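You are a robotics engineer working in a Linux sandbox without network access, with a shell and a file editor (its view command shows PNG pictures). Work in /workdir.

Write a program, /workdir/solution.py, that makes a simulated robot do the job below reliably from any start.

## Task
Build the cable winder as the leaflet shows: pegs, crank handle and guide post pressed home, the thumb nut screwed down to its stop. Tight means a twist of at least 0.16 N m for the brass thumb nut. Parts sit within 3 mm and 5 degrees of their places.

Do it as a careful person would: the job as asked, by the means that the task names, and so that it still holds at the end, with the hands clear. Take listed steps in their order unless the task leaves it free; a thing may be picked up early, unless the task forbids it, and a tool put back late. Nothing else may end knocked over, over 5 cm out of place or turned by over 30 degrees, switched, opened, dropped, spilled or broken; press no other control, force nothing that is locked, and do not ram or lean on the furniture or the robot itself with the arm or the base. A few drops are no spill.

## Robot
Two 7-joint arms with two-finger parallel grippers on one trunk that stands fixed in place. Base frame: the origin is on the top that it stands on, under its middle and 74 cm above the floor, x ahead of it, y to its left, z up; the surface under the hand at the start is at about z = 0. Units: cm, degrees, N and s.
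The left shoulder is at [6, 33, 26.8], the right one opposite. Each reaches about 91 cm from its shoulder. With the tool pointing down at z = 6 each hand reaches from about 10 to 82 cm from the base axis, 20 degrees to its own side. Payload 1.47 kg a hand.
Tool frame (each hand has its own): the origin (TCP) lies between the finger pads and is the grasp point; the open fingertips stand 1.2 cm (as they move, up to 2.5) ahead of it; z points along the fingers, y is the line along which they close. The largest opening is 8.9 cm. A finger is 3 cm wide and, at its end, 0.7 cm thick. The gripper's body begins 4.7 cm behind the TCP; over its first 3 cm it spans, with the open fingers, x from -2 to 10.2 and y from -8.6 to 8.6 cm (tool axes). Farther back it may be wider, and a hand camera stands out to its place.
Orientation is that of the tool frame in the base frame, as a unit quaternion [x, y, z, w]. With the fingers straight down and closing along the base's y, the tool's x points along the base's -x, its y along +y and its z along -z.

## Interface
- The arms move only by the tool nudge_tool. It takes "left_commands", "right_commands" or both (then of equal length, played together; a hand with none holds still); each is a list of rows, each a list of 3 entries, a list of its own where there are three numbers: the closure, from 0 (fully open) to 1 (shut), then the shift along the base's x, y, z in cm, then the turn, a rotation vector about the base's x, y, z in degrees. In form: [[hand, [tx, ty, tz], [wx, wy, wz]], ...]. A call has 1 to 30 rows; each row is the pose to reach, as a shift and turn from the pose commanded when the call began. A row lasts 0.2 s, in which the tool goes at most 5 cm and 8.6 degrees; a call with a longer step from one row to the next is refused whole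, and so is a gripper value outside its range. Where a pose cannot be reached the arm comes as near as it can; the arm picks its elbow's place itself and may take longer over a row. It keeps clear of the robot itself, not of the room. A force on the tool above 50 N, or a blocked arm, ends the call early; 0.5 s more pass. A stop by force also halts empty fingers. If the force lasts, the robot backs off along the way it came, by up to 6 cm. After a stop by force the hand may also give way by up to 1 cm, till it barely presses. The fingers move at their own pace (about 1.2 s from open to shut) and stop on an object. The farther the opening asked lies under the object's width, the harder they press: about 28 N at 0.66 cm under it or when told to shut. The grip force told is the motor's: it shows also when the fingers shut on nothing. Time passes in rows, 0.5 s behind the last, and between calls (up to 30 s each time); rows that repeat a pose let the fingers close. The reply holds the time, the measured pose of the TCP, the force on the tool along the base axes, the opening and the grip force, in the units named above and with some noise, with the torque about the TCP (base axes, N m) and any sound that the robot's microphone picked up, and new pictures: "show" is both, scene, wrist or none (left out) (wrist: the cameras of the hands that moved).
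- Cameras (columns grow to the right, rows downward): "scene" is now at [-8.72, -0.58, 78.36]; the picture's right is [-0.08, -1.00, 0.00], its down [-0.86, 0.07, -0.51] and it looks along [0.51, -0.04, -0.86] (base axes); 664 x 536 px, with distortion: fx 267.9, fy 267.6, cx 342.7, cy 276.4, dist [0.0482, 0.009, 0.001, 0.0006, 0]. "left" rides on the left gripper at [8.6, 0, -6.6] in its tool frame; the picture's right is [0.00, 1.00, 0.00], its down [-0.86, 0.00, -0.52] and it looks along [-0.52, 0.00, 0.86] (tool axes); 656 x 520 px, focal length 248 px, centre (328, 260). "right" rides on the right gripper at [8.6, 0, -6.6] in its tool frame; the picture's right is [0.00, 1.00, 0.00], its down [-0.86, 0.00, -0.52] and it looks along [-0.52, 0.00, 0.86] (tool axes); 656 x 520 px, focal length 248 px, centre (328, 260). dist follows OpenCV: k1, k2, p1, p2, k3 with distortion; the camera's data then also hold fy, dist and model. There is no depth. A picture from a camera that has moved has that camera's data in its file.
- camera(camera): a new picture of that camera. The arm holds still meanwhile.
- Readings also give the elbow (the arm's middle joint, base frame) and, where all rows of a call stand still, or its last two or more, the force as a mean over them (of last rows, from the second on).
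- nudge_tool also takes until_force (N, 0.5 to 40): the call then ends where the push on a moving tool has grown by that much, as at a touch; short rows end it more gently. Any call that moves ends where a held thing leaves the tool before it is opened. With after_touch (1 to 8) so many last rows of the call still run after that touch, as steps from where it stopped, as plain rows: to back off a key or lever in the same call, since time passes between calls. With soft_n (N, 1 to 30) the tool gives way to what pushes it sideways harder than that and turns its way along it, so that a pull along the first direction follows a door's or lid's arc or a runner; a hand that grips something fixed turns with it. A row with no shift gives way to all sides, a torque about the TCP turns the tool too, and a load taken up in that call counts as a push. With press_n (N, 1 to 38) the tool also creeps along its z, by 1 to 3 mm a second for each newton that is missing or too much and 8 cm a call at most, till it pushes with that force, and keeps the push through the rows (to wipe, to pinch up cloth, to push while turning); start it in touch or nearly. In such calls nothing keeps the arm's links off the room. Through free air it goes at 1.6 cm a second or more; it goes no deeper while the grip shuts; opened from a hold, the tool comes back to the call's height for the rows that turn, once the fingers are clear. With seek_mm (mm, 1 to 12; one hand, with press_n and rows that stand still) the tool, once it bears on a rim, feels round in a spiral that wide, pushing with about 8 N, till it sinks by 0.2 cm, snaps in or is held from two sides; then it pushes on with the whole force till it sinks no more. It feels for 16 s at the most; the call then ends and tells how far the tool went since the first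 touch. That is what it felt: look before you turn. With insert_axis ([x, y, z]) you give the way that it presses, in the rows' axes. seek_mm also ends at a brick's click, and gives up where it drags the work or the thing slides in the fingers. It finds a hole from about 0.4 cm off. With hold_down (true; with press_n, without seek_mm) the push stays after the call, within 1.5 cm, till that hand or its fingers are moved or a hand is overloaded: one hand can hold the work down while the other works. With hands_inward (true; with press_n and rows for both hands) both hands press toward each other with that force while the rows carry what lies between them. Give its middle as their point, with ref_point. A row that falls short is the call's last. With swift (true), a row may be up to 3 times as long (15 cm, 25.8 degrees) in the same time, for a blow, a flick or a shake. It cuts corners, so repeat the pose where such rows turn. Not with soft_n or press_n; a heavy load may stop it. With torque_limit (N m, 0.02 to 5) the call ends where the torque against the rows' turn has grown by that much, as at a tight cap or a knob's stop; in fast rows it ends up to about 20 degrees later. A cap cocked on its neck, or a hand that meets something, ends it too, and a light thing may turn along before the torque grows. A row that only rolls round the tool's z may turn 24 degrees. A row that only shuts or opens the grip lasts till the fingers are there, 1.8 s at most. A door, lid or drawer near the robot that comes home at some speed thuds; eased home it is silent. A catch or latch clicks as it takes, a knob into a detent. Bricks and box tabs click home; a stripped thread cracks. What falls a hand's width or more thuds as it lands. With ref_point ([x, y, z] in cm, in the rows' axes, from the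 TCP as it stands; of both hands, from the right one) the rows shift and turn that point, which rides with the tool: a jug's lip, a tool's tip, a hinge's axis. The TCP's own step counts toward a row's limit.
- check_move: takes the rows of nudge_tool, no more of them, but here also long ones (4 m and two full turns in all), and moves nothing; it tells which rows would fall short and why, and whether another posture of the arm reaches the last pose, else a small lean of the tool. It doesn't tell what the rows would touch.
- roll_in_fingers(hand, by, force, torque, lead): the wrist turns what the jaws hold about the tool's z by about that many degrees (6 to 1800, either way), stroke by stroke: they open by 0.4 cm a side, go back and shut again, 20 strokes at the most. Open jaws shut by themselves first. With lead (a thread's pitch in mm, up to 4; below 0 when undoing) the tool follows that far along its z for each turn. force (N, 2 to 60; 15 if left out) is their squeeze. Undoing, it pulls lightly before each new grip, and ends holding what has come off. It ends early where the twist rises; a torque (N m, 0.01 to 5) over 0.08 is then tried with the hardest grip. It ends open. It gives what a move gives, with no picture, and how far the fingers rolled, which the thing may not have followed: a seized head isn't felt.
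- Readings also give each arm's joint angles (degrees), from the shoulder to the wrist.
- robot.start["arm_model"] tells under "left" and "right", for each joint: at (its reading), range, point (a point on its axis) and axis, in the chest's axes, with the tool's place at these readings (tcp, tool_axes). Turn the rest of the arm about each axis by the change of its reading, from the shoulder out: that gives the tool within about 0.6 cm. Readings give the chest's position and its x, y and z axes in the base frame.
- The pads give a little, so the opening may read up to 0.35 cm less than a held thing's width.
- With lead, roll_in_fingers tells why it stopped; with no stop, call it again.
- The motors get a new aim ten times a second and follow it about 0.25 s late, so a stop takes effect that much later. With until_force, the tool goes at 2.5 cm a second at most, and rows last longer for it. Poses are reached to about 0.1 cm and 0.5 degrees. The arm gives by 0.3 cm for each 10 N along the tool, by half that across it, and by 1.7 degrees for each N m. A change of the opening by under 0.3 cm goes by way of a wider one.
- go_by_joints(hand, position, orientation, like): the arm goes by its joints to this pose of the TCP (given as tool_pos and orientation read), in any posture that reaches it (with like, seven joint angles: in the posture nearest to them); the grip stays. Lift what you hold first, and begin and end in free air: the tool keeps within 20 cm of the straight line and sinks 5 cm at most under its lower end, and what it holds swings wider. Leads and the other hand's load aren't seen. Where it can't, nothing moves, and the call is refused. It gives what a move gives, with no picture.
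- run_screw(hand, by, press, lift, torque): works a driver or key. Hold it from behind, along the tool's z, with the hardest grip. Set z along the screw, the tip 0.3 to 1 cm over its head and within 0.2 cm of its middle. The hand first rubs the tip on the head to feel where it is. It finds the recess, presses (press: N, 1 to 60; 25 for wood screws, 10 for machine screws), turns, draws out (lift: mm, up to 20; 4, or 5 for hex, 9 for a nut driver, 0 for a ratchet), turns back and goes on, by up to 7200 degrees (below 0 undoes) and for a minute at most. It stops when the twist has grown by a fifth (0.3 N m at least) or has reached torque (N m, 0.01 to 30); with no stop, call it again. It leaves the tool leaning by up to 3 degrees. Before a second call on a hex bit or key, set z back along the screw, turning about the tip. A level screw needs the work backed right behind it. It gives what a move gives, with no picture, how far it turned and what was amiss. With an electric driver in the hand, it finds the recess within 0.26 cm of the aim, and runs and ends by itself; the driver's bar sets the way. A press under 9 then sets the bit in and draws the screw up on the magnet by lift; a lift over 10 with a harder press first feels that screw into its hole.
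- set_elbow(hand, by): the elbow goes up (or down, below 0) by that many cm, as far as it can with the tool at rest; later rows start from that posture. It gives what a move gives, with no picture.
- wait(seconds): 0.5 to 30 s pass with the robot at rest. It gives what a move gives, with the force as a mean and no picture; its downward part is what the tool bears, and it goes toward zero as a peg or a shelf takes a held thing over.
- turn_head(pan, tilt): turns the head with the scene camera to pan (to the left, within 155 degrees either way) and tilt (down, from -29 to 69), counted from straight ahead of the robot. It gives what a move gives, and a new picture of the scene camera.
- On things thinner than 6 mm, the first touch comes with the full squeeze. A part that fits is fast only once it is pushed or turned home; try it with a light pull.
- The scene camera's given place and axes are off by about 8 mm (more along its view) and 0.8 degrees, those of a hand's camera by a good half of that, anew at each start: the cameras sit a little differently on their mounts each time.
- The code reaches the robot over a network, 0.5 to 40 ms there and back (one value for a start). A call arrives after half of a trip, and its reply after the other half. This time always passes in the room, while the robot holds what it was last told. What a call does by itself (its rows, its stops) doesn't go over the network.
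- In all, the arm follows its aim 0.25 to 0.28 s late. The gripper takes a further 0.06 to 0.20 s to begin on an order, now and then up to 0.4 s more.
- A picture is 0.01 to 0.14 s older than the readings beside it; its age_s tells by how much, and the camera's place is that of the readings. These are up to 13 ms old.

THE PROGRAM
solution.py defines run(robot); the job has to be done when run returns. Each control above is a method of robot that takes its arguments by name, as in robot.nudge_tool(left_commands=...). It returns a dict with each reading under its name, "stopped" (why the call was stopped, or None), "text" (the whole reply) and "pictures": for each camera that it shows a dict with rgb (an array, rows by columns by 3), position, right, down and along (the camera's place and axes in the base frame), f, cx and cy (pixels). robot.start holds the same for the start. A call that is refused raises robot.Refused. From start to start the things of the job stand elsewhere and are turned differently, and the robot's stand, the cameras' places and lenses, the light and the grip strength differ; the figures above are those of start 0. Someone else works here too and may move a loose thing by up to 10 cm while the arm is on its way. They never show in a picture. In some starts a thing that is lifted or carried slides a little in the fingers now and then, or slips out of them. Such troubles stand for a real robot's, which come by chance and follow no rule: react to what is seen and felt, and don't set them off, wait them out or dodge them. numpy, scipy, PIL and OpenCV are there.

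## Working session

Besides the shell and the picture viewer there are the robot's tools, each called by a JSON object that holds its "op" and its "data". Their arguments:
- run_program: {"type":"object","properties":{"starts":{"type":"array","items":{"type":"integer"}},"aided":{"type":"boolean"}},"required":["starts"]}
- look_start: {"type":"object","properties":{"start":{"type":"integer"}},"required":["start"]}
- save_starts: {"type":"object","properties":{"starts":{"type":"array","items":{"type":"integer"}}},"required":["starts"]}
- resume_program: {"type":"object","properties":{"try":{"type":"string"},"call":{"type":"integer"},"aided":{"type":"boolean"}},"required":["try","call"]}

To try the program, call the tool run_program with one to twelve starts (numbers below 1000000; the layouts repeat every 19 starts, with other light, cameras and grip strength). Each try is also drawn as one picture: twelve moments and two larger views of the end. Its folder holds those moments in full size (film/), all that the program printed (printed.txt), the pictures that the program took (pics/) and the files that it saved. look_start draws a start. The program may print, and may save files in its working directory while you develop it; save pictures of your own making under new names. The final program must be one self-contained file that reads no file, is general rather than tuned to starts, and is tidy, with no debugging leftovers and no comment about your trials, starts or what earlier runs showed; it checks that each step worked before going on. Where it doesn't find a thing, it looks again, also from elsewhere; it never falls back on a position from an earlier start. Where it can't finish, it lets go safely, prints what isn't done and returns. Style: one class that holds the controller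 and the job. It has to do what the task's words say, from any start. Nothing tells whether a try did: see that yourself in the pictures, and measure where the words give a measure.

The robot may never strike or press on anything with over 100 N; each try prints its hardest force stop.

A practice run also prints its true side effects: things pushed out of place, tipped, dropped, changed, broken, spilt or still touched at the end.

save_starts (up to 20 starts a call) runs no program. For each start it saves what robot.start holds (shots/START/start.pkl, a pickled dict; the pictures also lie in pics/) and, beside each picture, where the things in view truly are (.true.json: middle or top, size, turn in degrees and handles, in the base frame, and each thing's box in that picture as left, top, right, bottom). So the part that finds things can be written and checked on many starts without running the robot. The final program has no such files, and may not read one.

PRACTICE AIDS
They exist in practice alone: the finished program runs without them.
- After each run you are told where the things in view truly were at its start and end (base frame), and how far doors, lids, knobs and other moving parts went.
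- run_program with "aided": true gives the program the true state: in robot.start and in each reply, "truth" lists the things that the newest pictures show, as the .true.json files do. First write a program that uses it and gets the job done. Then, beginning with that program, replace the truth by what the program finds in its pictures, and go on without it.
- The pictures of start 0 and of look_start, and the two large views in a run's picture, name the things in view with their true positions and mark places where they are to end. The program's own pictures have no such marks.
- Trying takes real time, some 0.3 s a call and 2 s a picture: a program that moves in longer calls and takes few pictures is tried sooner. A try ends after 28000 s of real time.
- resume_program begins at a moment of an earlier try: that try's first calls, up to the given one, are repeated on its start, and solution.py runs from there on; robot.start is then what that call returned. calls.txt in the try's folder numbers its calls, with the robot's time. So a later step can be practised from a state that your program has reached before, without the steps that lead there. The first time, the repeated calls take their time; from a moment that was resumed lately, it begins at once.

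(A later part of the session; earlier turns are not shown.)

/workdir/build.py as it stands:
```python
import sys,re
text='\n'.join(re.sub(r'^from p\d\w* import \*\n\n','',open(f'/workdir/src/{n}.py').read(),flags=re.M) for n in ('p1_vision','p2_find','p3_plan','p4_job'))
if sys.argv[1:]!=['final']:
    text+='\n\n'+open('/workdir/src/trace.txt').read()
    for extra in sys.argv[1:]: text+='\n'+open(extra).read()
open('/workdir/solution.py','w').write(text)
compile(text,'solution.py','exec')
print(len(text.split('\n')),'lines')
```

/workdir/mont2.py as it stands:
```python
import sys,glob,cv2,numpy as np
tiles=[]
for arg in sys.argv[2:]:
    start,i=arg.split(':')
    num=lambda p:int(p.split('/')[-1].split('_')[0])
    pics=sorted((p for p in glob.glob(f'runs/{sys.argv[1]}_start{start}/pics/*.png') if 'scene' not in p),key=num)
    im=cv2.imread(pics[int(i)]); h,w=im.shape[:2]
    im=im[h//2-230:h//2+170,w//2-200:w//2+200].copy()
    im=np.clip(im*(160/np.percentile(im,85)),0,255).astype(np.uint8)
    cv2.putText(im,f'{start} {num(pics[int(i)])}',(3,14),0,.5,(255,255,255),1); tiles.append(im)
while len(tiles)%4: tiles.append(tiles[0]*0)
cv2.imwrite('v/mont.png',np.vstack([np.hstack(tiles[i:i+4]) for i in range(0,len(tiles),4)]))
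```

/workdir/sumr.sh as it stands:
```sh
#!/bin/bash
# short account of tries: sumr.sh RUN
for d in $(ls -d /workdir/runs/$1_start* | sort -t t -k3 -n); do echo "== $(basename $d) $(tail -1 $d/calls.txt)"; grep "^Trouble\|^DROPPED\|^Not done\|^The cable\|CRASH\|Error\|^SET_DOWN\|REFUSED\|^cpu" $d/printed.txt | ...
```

View /workdir/v/m48a.png

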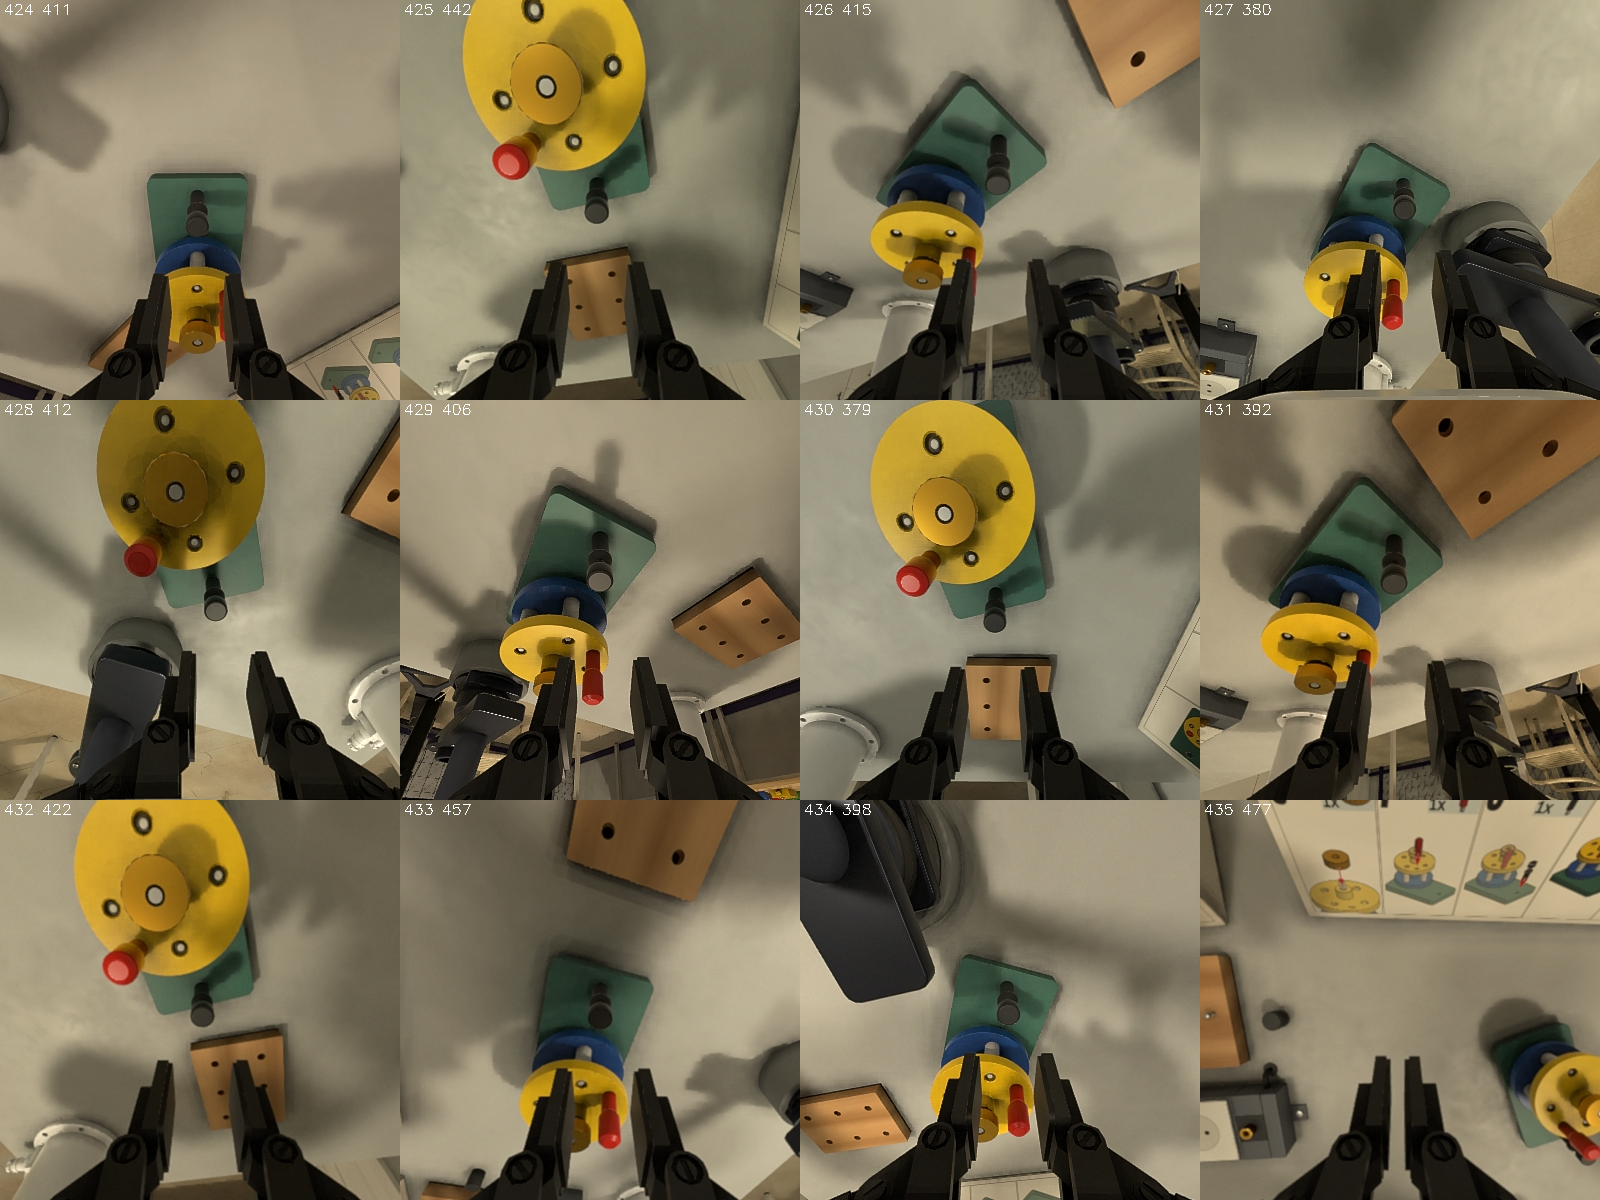

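View /workdir/v/m48b.png

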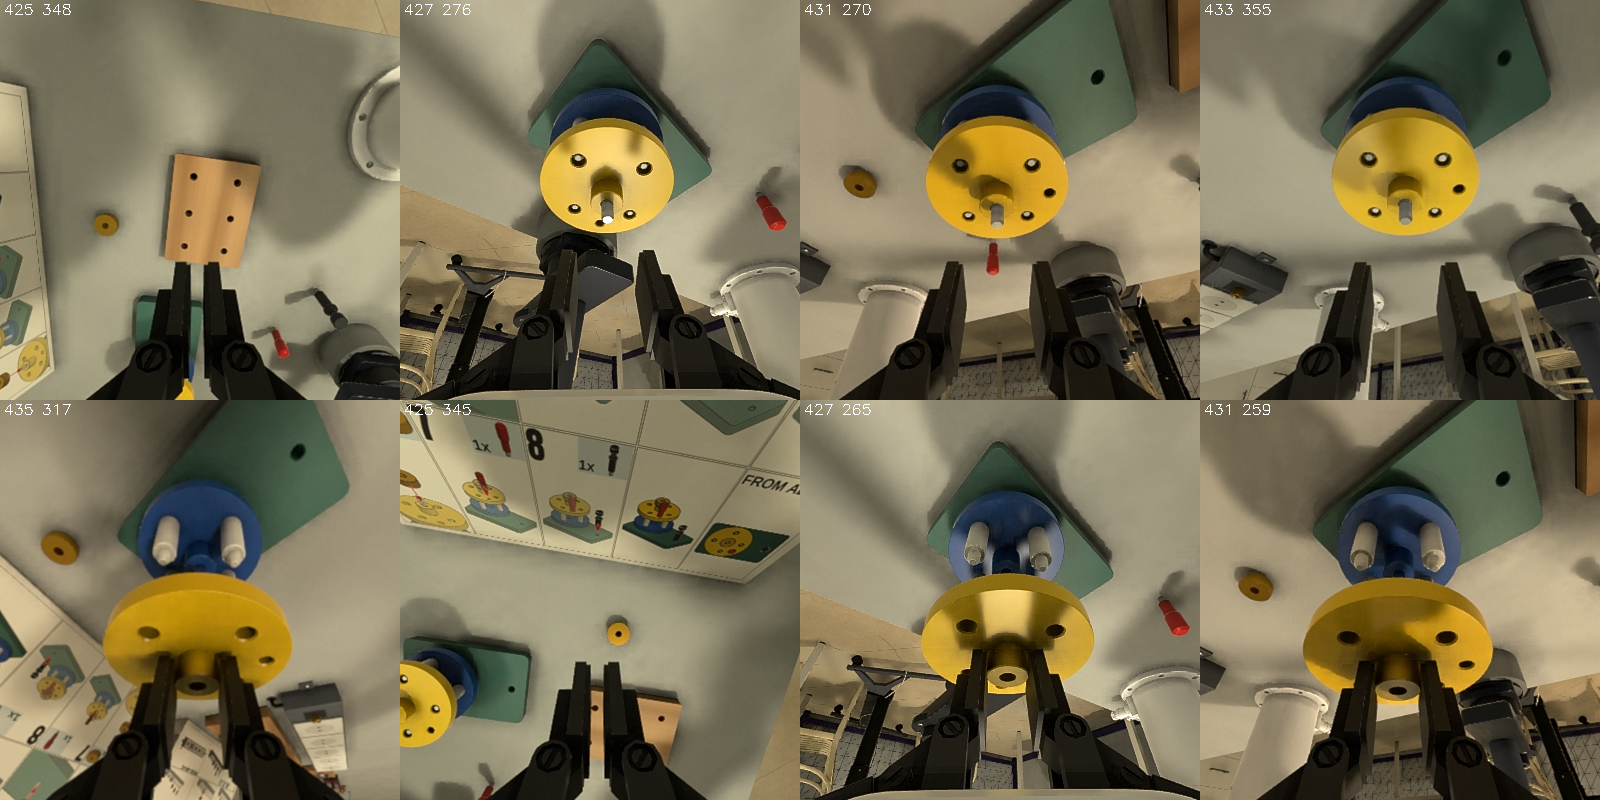

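```bash
cd /workdir && python3 - <<'E'
import glob
num=lambda p:int(p.split('/')[-1].split('_')[0])
for s in (433,435,428):
    pics=sorted((p for p in glob.glob(f'runs/048_start{s}/pics/*.png') if 'scene' not in p),key=num)
    print(s,[(i-len(pics),p.split('/')[-1][:-4]) for i,p in enumerate(pics)])
E
python3 mont2.py 048 435:-26 435:-25 435:-24 435:-9 433:-42 433:-41 433:-40 433:-39 433:-38 433:-37 433:-36 433:-35
```

```text
433 [(-84, '000_left'), (-83, '000_right'), (-82, '012_right'), (-81, '015_right'), (-80, '019_right'), (-79, '023_right'), (-78, '030_left'), (-77, '034_left'), (-76, '037_left'), (-75, '041_left'), (-74, '048_left'), (-73, '051_left'), (-72, '056_left'), (-71, '061_left'), (-70, '065_left'), (-69, '076_left'), (-68, '086_left'), (-67, '088_left'), (-66, '094_left'), (-65, '099_left'), (-64, '102_left'), (-63, '115_left'), (-62, '122_left'), (-61, '124_left'), (-60, '130_left'), (-59, '134_left'), (-58, '138_left'), (-57, '148_left'), (-56, '153_left'), (-55, '155_left'), (-54, '160_left'), (-53, '165_left'), (-52, '168_left'), (-51, '178_left'), (-50, '191_left'), (-49, '193_left'), (-48, '198_left'), (-47, '203_left'), (-46, '206_left'), (-45, '216_left'), (-44, '225_right'), (-43, '227_right'), (-42, '232_right'), (-41, '236_right'), (-40, '240_right'), (-39, '253_right'), (-38, '266_right'), (-37, '269_right'), (-36, '272_right'), (-35, '275_right'), (-34, '282_left'), (-33, '285_left'), (-32, '288_left'), (-31, '291_left'), (-30, '299_right'), (-29, '301_right'), (-28, '306_right'), (-27, '311_right'), (-26, '314_right'), (-25, '324_right'), (-24, '328_right'), (-23, '331_right'), (-22, '336_right'), (-21, '341_right'), (-20, '344_right'), (-19, '355_right'), (-18, '359_right'), (-17, '361_right'), (-16, '366_right'), (-15, '370_right'), (-14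, '373_right'), (-13, '394_right'), (-12, '399_right'), (-11, '401_right'), (-10, '407_right'), (-9, '411_right'), (-8, '414_right'), (-7, '424_right'), (-6, '434_left'), (-5, '436_left'), (-4, '441_left'), (-3, '445_left'), (-2, '448_left'), (-1, '457_left')]
435 [(-92, '000_left'), (-91, '000_right'), (-90, '012_right'), (-89, '015_right'), (-88, '019_right'), (-87, '023_right'), (-86, '030_left'), (-85, '034_left'), (-84, '037_left'), (-83, '041_left'), (-82, '048_left'), (-81, '051_left'), (-80, '057_left'), (-79, '060_left'), (-78, '064_left'), (-77, '067_left'), (-76, '075_right'), (-75, '078_right'), (-74, '082_right'), (-73, '085_right'), (-72, '093_right'), (-71, '095_right'), (-70, '101_right'), (-69, '105_right'), (-68, '108_right'), (-67, '119_right'), (-66, '128_right'), (-65, '130_right'), (-64, '135_right'), (-63, '140_right'), (-62, '143_right'), (-61, '154_right'), (-60, '160_right'), (-59, '162_right'), (-58, '167_right'), (-57, '172_right'), (-56, '175_right'), (-55, '185_right'), (-54, '190_right'), (-53, '192_right'), (-52, '197_right'), (-51, '201_right'), (-50, '205_right'), (-49, '214_right'), (-48, '219_right'), (-47, '221_right'), (-46, '226_right'), (-45, '230_right'), (-44, '234_right'), (-43, '243_right'), (-42, '246_right'), (-41, '249_right'), (-40, '254_right'), (-39, '260_right'), (-38, '270_right'), (-37, '272_right'), (-36, '277_right'), (-35, '282_right'), (-34, '285_right'), (-33, '294_right'), (-32, '302_left'), (-31, '304_left'), (-30, '309_left'), (-29, '313_left'), (-28, '317_left'), (-27, '327_left'), (-26, '331_left'), (-25, '333_left'), (-24, '339_left'), (-23, '343_left'), (-22, '346_left'), (-21, '366_left'), (-20, '378_right'), (-19, '380_right'), (-18, '386_right'), (-17, '390_right'), (-16, '393_right'), (-15, '404_right'),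 (-14, '427_right'), (-13, '429_right'), (-12, '434_right'), (-11, '438_right'), (-10, '441_right'), (-9, '450_right'), (-8, '456_right'), (-7, '459_right'), (-6, '462_right'), (-5, '465_right'), (-4, '471_left'), (-3, '474_left'), (-2, '477_left'), (-1, '480_left')]
428 [(-78, '000_left'), (-77, '000_right'), (-76, '012_right'), (-75, '015_right'), (-74, '019_right'), (-73, '023_right'), (-72, '030_left'), (-71, '034_left'), (-70, '037_left'), (-69, '041_left'), (-68, '046_left'), (-67, '049_left'), (-66, '054_left'), (-65, '059_left'), (-64, '063_left'), (-63, '075_left'), (-62, '080_left'), (-61, '083_left'), (-60, '088_left'), (-59, '093_left'), (-58, '096_left'), (-57, '109_left'), (-56, '115_left'), (-55, '117_left'), (-54, '123_left'), (-53, '127_left'), (-52, '131_left'), (-51, '141_left'), (-50, '146_left'), (-49, '148_left'), (-48, '154_left'), (-47, '158_left'), (-46, '161_left'), (-45, '171_left'), (-44, '176_left'), (-43, '178_left'), (-42, '183_left'), (-41, '188_left'), (-40, '191_left'), (-39, '201_left'), (-38, '209_right'), (-37, '211_right'), (-36, '216_right'), (-35, '220_right'), (-34, '224_right'), (-33, '233_right'), (-32, '239_right'), (-31, '241_right'), (-30, '246_right'), (-29, '250_right'), (-28, '254_right'), (-27, '264_right'), (-26, '268_right'), (-25, '271_right'), (-24, '276_right'), (-23, '280_right'), (-22, '283_right'), (-21, '302_right'), (-20, '325_right'), (-19, '327_right'), (-18, '332_right'), (-17, '339_right'), (-16, '343_right'), (-15, '354_right'), (-14, '359_right'), (-13, '362_right'), (-12, '365_right'), (-11, '368_right'), (-10, '375_left'), (-9, '378_left'), (-8, '381_left'), (-7, '384_left'), (-6, '389_left'), (-5, '391_left'), (-4, '396_left'), (-3, '400_left'), (-2, '403_left'), (-1, '412_left')]
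```

View /workdir/v/mont.png

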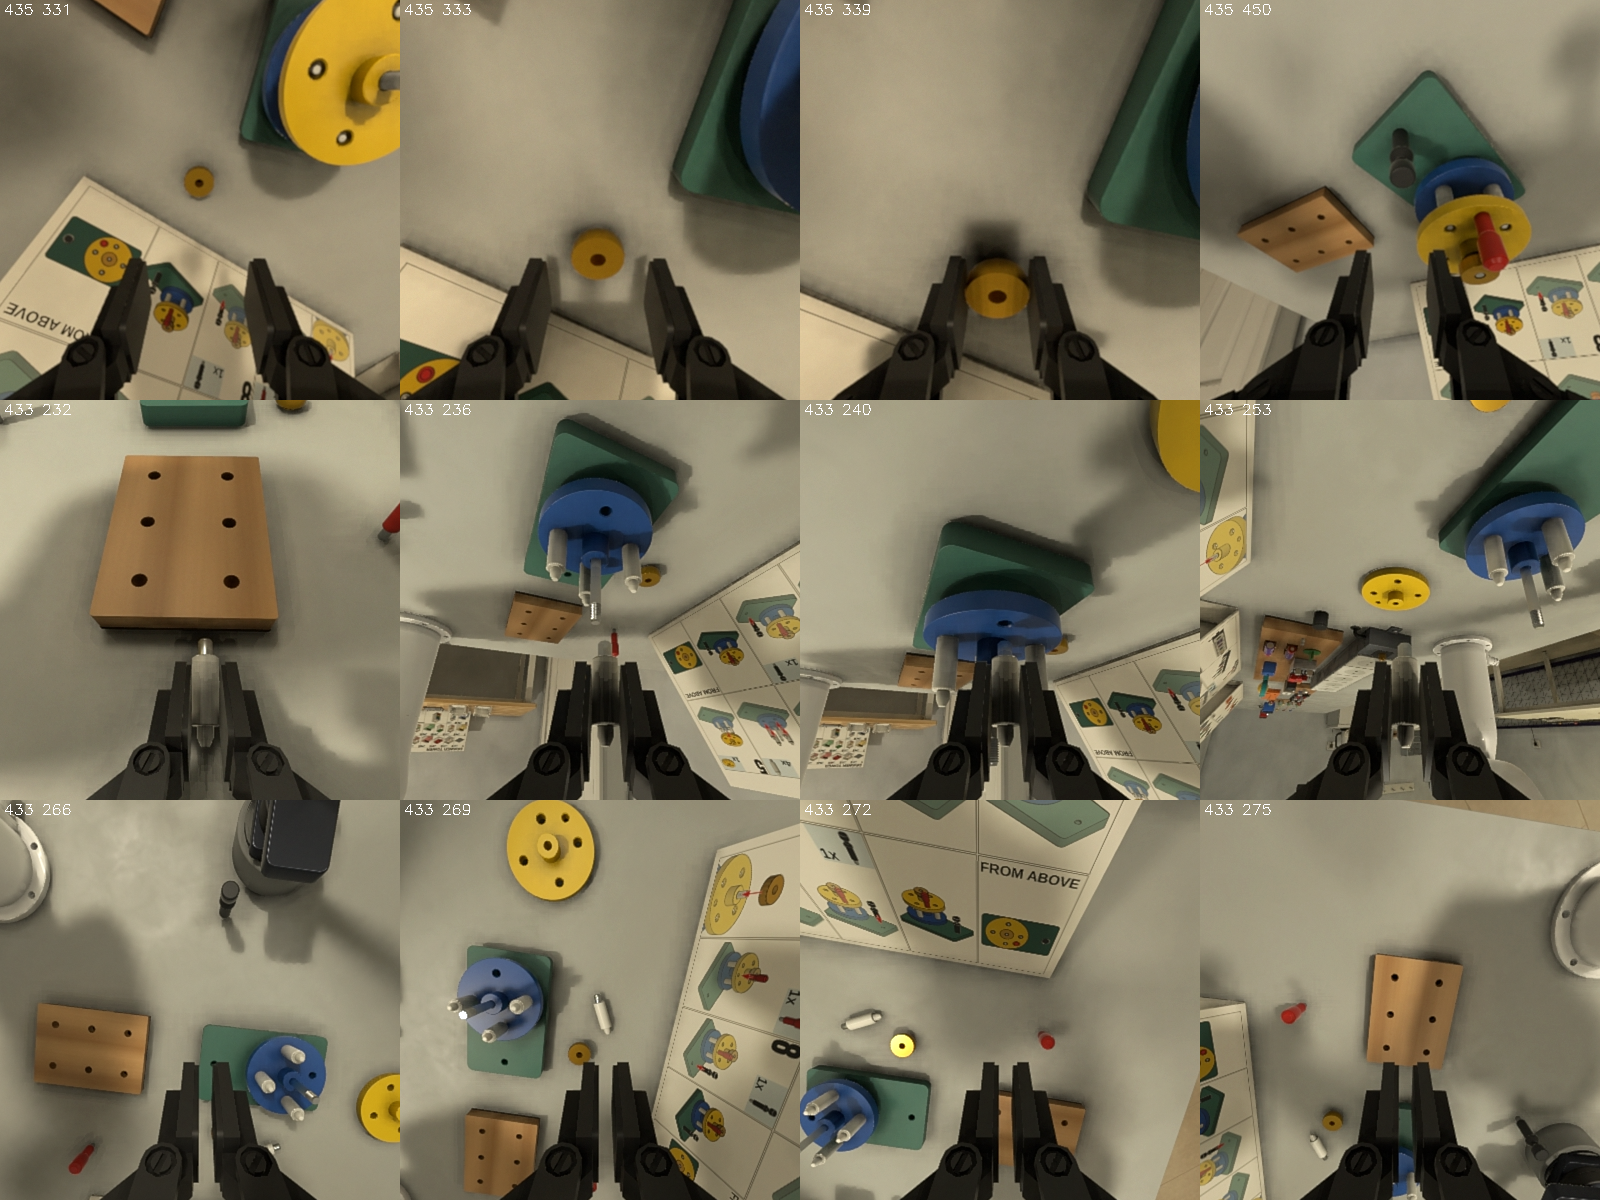

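```bash
cd /workdir && python3 build.py
```

```text
1772 lines
```

{"op": "run_program", "data": {"starts": [433], "aided": true}}

```text
start 433: the program ran to its end; ended at 752 s after 342 calls; force stops 0; side effects: none; picture: runs/049_start433/film.png
truly, at the start (base frame, cm): winder foot middle [26.3, 2.1, 5.8], turned -89.0 degrees; orange bearing ring middle [15.6, -2.9, 0.6], turned 60.0 degrees; blue disc middle [9.8, 19.9, 1.6], turned 58.0 degrees; yellow disc middle [29.6, 20.5, 1.3], turned 115.0 degrees; winding peg middle [34.2, -6.9, 2.7], turned 165.0 degrees; winding peg middle [27.7, -29.8, 0.7], turned -179.0 degrees; winding peg middle [8.6, -18.7, 2.7], turned -176.0 degrees; winding peg middle [14.1, -15.4, 2.7], turned -161.0 degrees; brass thumb nut middle [35.8, -1.6, 0.7], turned 71.0 degrees; red crank handle middle [40.1, -18.8, 2.7], turned 42.0 degrees; black guide post middle [7.9, -5.0, 3.6], turned -58.0 degrees; cable winder leaflet middle [56.7, 2.7, 13.3], turned -90.0 degrees; peg block middle [26.5, -19.5, 0.9], turned -90.0 degrees; black fuse cap middle [36.5, 33.5, 1.3], turned 90.0 degrees
truly, at the end (base frame, cm): winder foot middle [26.3, 2.1, 5.8], turned -89.0 degrees; blue disc middle [26.3, 4.5, 4.6], turned 93.0 degrees; yellow disc middle [26.2, 4.5, 8.9], turned -88.0 degrees; winding peg middle [23.3, 4.4, 5.9], turned 148.0 degrees; winding peg middle [26.1, 7.5, 5.9], turned -97.0 degrees; winding peg middle [29.3, 4.7, 5.9], turned 173.0 degrees; winding peg middle [26.4, 1.5, 5.9], turned -162.0 degrees; brass thumb nut middle [26.2, 4.5, 10.9], turned 92.0 degrees; red crank handle middle [24.0, 2.1, 10.4], turned 57.0 degrees; black guide post middle [26.4, -3.9,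 4.2], turned -87.0 degrees; silver battery charger middle [34.8, 56.0, 3.4], turned 90.0 degrees; green blanking plug middle [34.8, 47.0, 2.4], turned 90.0 degrees; purple cell middle [38.9, 46.5, 3.5], turned -90.0 degrees; plug block middle [37.8, 61.0, 1.8], turned -90.0 degrees; purple cell middle [42.7, 46.5, 3.5], turned 90.0 degrees; charging bar leaflet middle [57.9, 59.0, 13.3], turned -90.0 degrees
c 
   335 t741 nudge r 8 [26.39, -3.82, 7.46] F [-2.4, -2.3, 13.6] w 1.81 20.7 e56 press_n=13  snap
   336 t743 nudge r 3 [26.38, -3.82, 7.46] F [1.0, -0.7, 0.3] w 2.75 0.0 e56  
   337 t745 nudge r 7 [26.42, -3.93, 17.13] F [-0.7, 0.3, 1.5] w 2.75 0.0 e54  
   338 t746 nudge r 1 [26.42, -3.94, 17.09] F [1.0, -0.5, 0.3] w 2.75 0.1 e55 show=wrist  
  * is_seated ('post', True, array([0.01, 0.02, 0.03, 0.  ])) ['0.90/90']
The post is mounted.
  * complete [26.16  4.63] -88.8 spool -87.3 ['0.90/90']
FINISH 
RECOVER 
   339 t748 nudge r 3 [26.42, -3.95, 17.08] F [-0.4, 0.3, -0.1] w 2.75 0.0 e55  
   340 t748 nudge r 1 [26.45, -3.94, 17.47] F [-0.7, 0.6, -0.6] w 2.75 0.0 e55  
   342 t752 nudge r 18 [29.84, -56.03, 29.87] F [0.1, -0.6, -0.2] w 2.75 0.1 e55  
The cable winder is built.
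cpu 104
```

```bash
cd /workdir && cp v/solution_048.py solution.py && ./sumr.sh 049; grep -n "tilt 55" runs/049_start433/printed.txt; awk '/tilt 55/{c++} c==1{print; if(++n>60) exit}' runs/049_start433/printed.txt | cut -c1-220
```

```text
== 049_start433 342 752.5 s nudge_tool
      1 The cable winder is built.
      1 cpu 104
   seeks 2, aligns 20
225:PICK right peg at [ 27.7  -27.13   0.7 ] tilt 55 swing 87 cost 2.3
PICK right peg at [ 27.7  -27.13   0.7 ] tilt 55 swing 87 cost 2.3
   190 t346 nudge r 20 [29.41, -36.15, 20.02] F [0.5, 0.1, 0.3] w 3.2 0.1 e32  
   191 t348 nudge r 6 [27.63, -31.8, 17.57] F [-0.6, 1.0, -0.4] w 3.2 0.0 e30  
   192 t350 set_e r 0 [27.65, -31.84, 17.57] F [-0.1, -0.9, -0.4] w 3.2 0.1 e55 by=30  
   193 t350 nudge r 1 [27.62, -31.86, 17.59] F [-0.5, -0.4, 0.3] w 3.2 0.0 e55 show=wrist  
  * track_part [ 27.67 -27.23   0.7 ] ['0.59'] ['0.59/102']
   194 t356 nudge r 9 [27.71, -31.79, 5.19] F [-0.2, 0.6, -0.6] w 3.2 0.2 e55 until_force=6  
   195 t357 nudge r 1 [27.68, -31.78, 5.2] F [0.5, -0.1, -0.5] w 3.2 0.0 e56 show=wrist  
  * track_part [ 27.65 -27.17   0.7 ] ['0.78', '0.71'] ['0.71/100']
   196 t357 nudge r 1 [27.67, -31.76, 4.71] F [0.6, 0.3, -0.1] w 3.2 0.0 e56 until_force=6  
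   197 t358 nudge r 1 [27.77, -31.86, 3.54] F [-0.6, 0.0, 0.4] w 3.2 0.0 e55 until_force=6  
   198 t359 nudge r 1 [27.78, -31.82, 2.92] F [0.0, 0.0, -0.3] w 3.2 0.1 e55 until_force=6  
   199 t361 nudge r 3 [27.78, -31.82, 2.91] F [-0.3, -0.3, 1.0] w 1.36 18.3 e55  
   200 t362 nudge r 1 [27.79, -31.82, 2.91] F [-0.3, 0.0, 0.2] w 1.36 18.7 e55 show=wrist  
  * track_hold peg [ 0.86 -0.02  5.06] [-0.58 -0.01 -0.82] first 0.73 best 0.73 TRUE [-0.65 -0.06  2.92] tilt 90/90 err [-0.01  0.03 -0.02] ['0.73/91']
   201 t364 nudge r 10 [27.79, -31.87, 17.55] F [-0.5, -0.1, 0.5] w 1.36 18.2 e56  
   202 check right right hand would fall short: row 7 (row 7: the arm would meet the other arm; short by 1.0 cm and 0.0 degrees; 
MOUNT right peg at [25.5   7.41  3.2 ] tilt -35 swing 38 cost 1.5
   204 t368 nudge r 18 [24.91, 9.5, 18.75] F [0.2, 0.0, -1.1] w 1.36 17.8 e49  
   205 t369 nudge r 1 [24.91, 9.49, 18.76] F [-0.7, -0.4, -0.6] w 1.36 18.4 e49 show=wrist  
  * track_hold peg [ 0.84 -0.01  5.05] [-0.57  0.   -0.82] first 0.60 best 0.60 TRUE [-0.64 -0.05  2.98] tilt 1/0 err [-0.03  0.05 -0.09] ['0.40/100']
  * track_winder [26.3   4.45] -88.9 spool [-0.05  0.03] -76.0 ['0.82/593']
   206 t374 nudge r 6 [24.89, 9.69, 10.4] F [-0.5, 0.5, 0.3] w 1.36 18.3 e46 until_force=6  
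   207 t374 nudge r 1 [24.99, 9.57, 9.88] F [0.0, 0.0, -0.5] w 1.36 18.6 e46 until_force=6  
   208 t375 nudge r 1 [25.0, 9.57, 9.91] F [0.2, -0.6, 0.7] w 1.36 18.6 e46 show=wrist  
  * track_hold peg [0.84 0.01 5.05] [-0.57 -0.   -0.82] first 0.68 best 0.68 TRUE [-0.67 -0.04  2.92] tilt 0/0 err [-0.    0.04 -0.04] ['0.68/99']
  * track_winder [26.29  4.38] -89.0 spool [-0.05  0.06] -76.2 ['0.79/339']
   209 t376 nudge r 1 [25.0, 9.59, 9.48] F [0.1, -0.8, -0.2] w 1.36 18.2 e46 until_force=6  
   210 t377 nudge r 1 [25.02, 9.43, 9.26] F [0.5, 0.7, -0.7] w 1.36 18.5 e46 until_force=6  
   211 t378 nudge r 1 [25.01, 9.53, 9.12] F [0.1, -0.3, -0.2] w 1.36 18.0 e46 until_force=6  
   212 t378 nudge r 1 [25.01, 9.43, 8.98] F [0.1, 0.0, -0.1] w 1.36 18.6 e46 until_force=6  
   213 t381 nudge r 14 [25.01, 9.44, 8.36] F [0.0, -0.2, 0.5] w 1.36 18.5 e45 until_force=5 stopped in row 9 (right hand): the force on the tool changed by as muc 
   214 t383 nudge r 8 [25.07, 9.64, 7.74] F [-1.0, -1.1, 12.3] w 1.36 18.1 e45 press_n=13  snap
   215 t384 nudge r 3 [25.07, 9.64, 7.77] F [-0.7, 0.3, -0.3] w 2.4 0.1 e45  
   216 t386 nudge r 7 [24.97, 9.58, 16.81] F [-0.1, -0.2, -0.4] w 2.4 0.1 e48  
   217 t387 nudge r 1 [24.96, 9.6, 16.81] F [0.4, 0.7, 1.1] w 2.4 0.0 e48 show=wrist  
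  * is_seated ('peg', True, array([-0.  ,  0.  ,  0.05, -0.  ])) ['0.94/83']
The peg is mounted.
  * complete [26.27  4.44] -89.0 spool -77.3 ['0.94/83']
PICK right yellow at [29.55 20.61  0.  ] tilt -18 swing 93 cost 1.5
   220 t394 nudge r 12 [29.32, 20.59, 17.68] F [-0.3, -0.3, 0.7] w 3.99 0.1 e48  
   221 t395 nudge r 1 [29.32, 20.56, 17.66] F [-0.4, -1.1, -0.1] w 3.99 0.0 e48 show=wrist  
  * track_part [29.61 20.55  0.  ] ['0.91'] ['0.91/295']
   222 t400 nudge r 8 [29.28, 20.76, 6.18] F [0.0, -0.2, -0.1] w 3.99 0.0 e44 until_force=6  
   223 t401 nudge r 1 [29.28, 20.75, 6.2] F [-0.2, 0.6, -0.4] w 3.99 0.0 e44 show=wrist  
  * track_part [29.64 20.52  0.  ] ['0.88'] ['0.88/284']
   224 t401 nudge r 1 [29.4, 20.61, 5.84] F [-0.7, 0.2, 0.7] w 3.99 0.0 e44 until_force=6  
   225 t402 nudge r 1 [29.34, 20.6, 4.84] F [-1.1, -0.3, 0.2] w 3.99 0.2 e43 until_force=6  
   226 t403 nudge r 1 [29.35, 20.57, 4.22] F [-0.4, 0.3, 0.1] w 3.99 0.0 e43 until_force=6  
   227 t405 nudge r 3 [29.34, 20.57, 4.21] F [0.2, 0.1, -0.8] w 2.17 20.7 e43  
   228 t406 nudge r 1 [29.34, 20.57, 4.21] F [0.4, 0.5, 0.6] w 2.17 21.1 e43 show=wrist  
  * track_hold yellow [1.03 0.01 4.09] [-0.32 -0.   -0.95] first 0.83 best 0.83 TRUE [0.66 0.03 2.85] tilt 0/0 err [-0.01 -0.03  0.08] ['0.83/242']
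   229 t408 nudge r 10 [29.27, 20.73, 18.57] F [-0.5, -0.2, 0.3] w 2.17 21.5 e48  
MOUNT right yellow at [26.27  4.44  7.6 ] tilt -18 swing -93 cost 1.0
   231 t413 nudge r 20 [27.94, 10.78, 18.51] F [0.0, -0.7, -1.2] w 2.17 21.2 e51  
   232 t416 nudge r 14 [26.67, 4.21, 18.51] F [0.6, 0.3, -0.7] w 2.17 20.9 e56  
   233 t417 nudge r 1 [26.67, 4.23, 18.51] F [0.4, 0.7, -0.6] w 2.17 20.9 e56 show=wrist  
  * track_hold yellow [1.03 0.01 4.06] [-0.32 -0.   -0.95] first 0.81 best 0.81 TRUE [ 0.72 -0.04  2.93] tilt 0/0 err [-0.07  0.04 -0.03] ['0.81/242']
  * track_winder [26.14  4.52] -89.0 spool [ 0.05 -0.05] -77.0 ['0.78/525']
   234 t418 nudge r 1 [26.3, 4.4, 17.42] F [0.0, -0.8, -0.5] w 2.17 21.0 e56 until_force=6  
   235 t419 nudge r 1 [26.41, 4.41, 16.74] F [0.2, 0.4, -0.4] w 2.17 21.1 e56 until_force=6  
```

```bash
cd /workdir && cmp solution.py v/solution_048.py && echo "final build in place" && grep -c "development tracing\|pickle\|open(" solution.py; python3 -c "print([(s,s%19) for s in range(436,448)])"
```

```text
final build in place
0
[(436, 18), (437, 0), (438, 1), (439, 2), (440, 3), (441, 4), (442, 5), (443, 6), (444, 7), (445, 8), (446, 9), (447, 10)]
```

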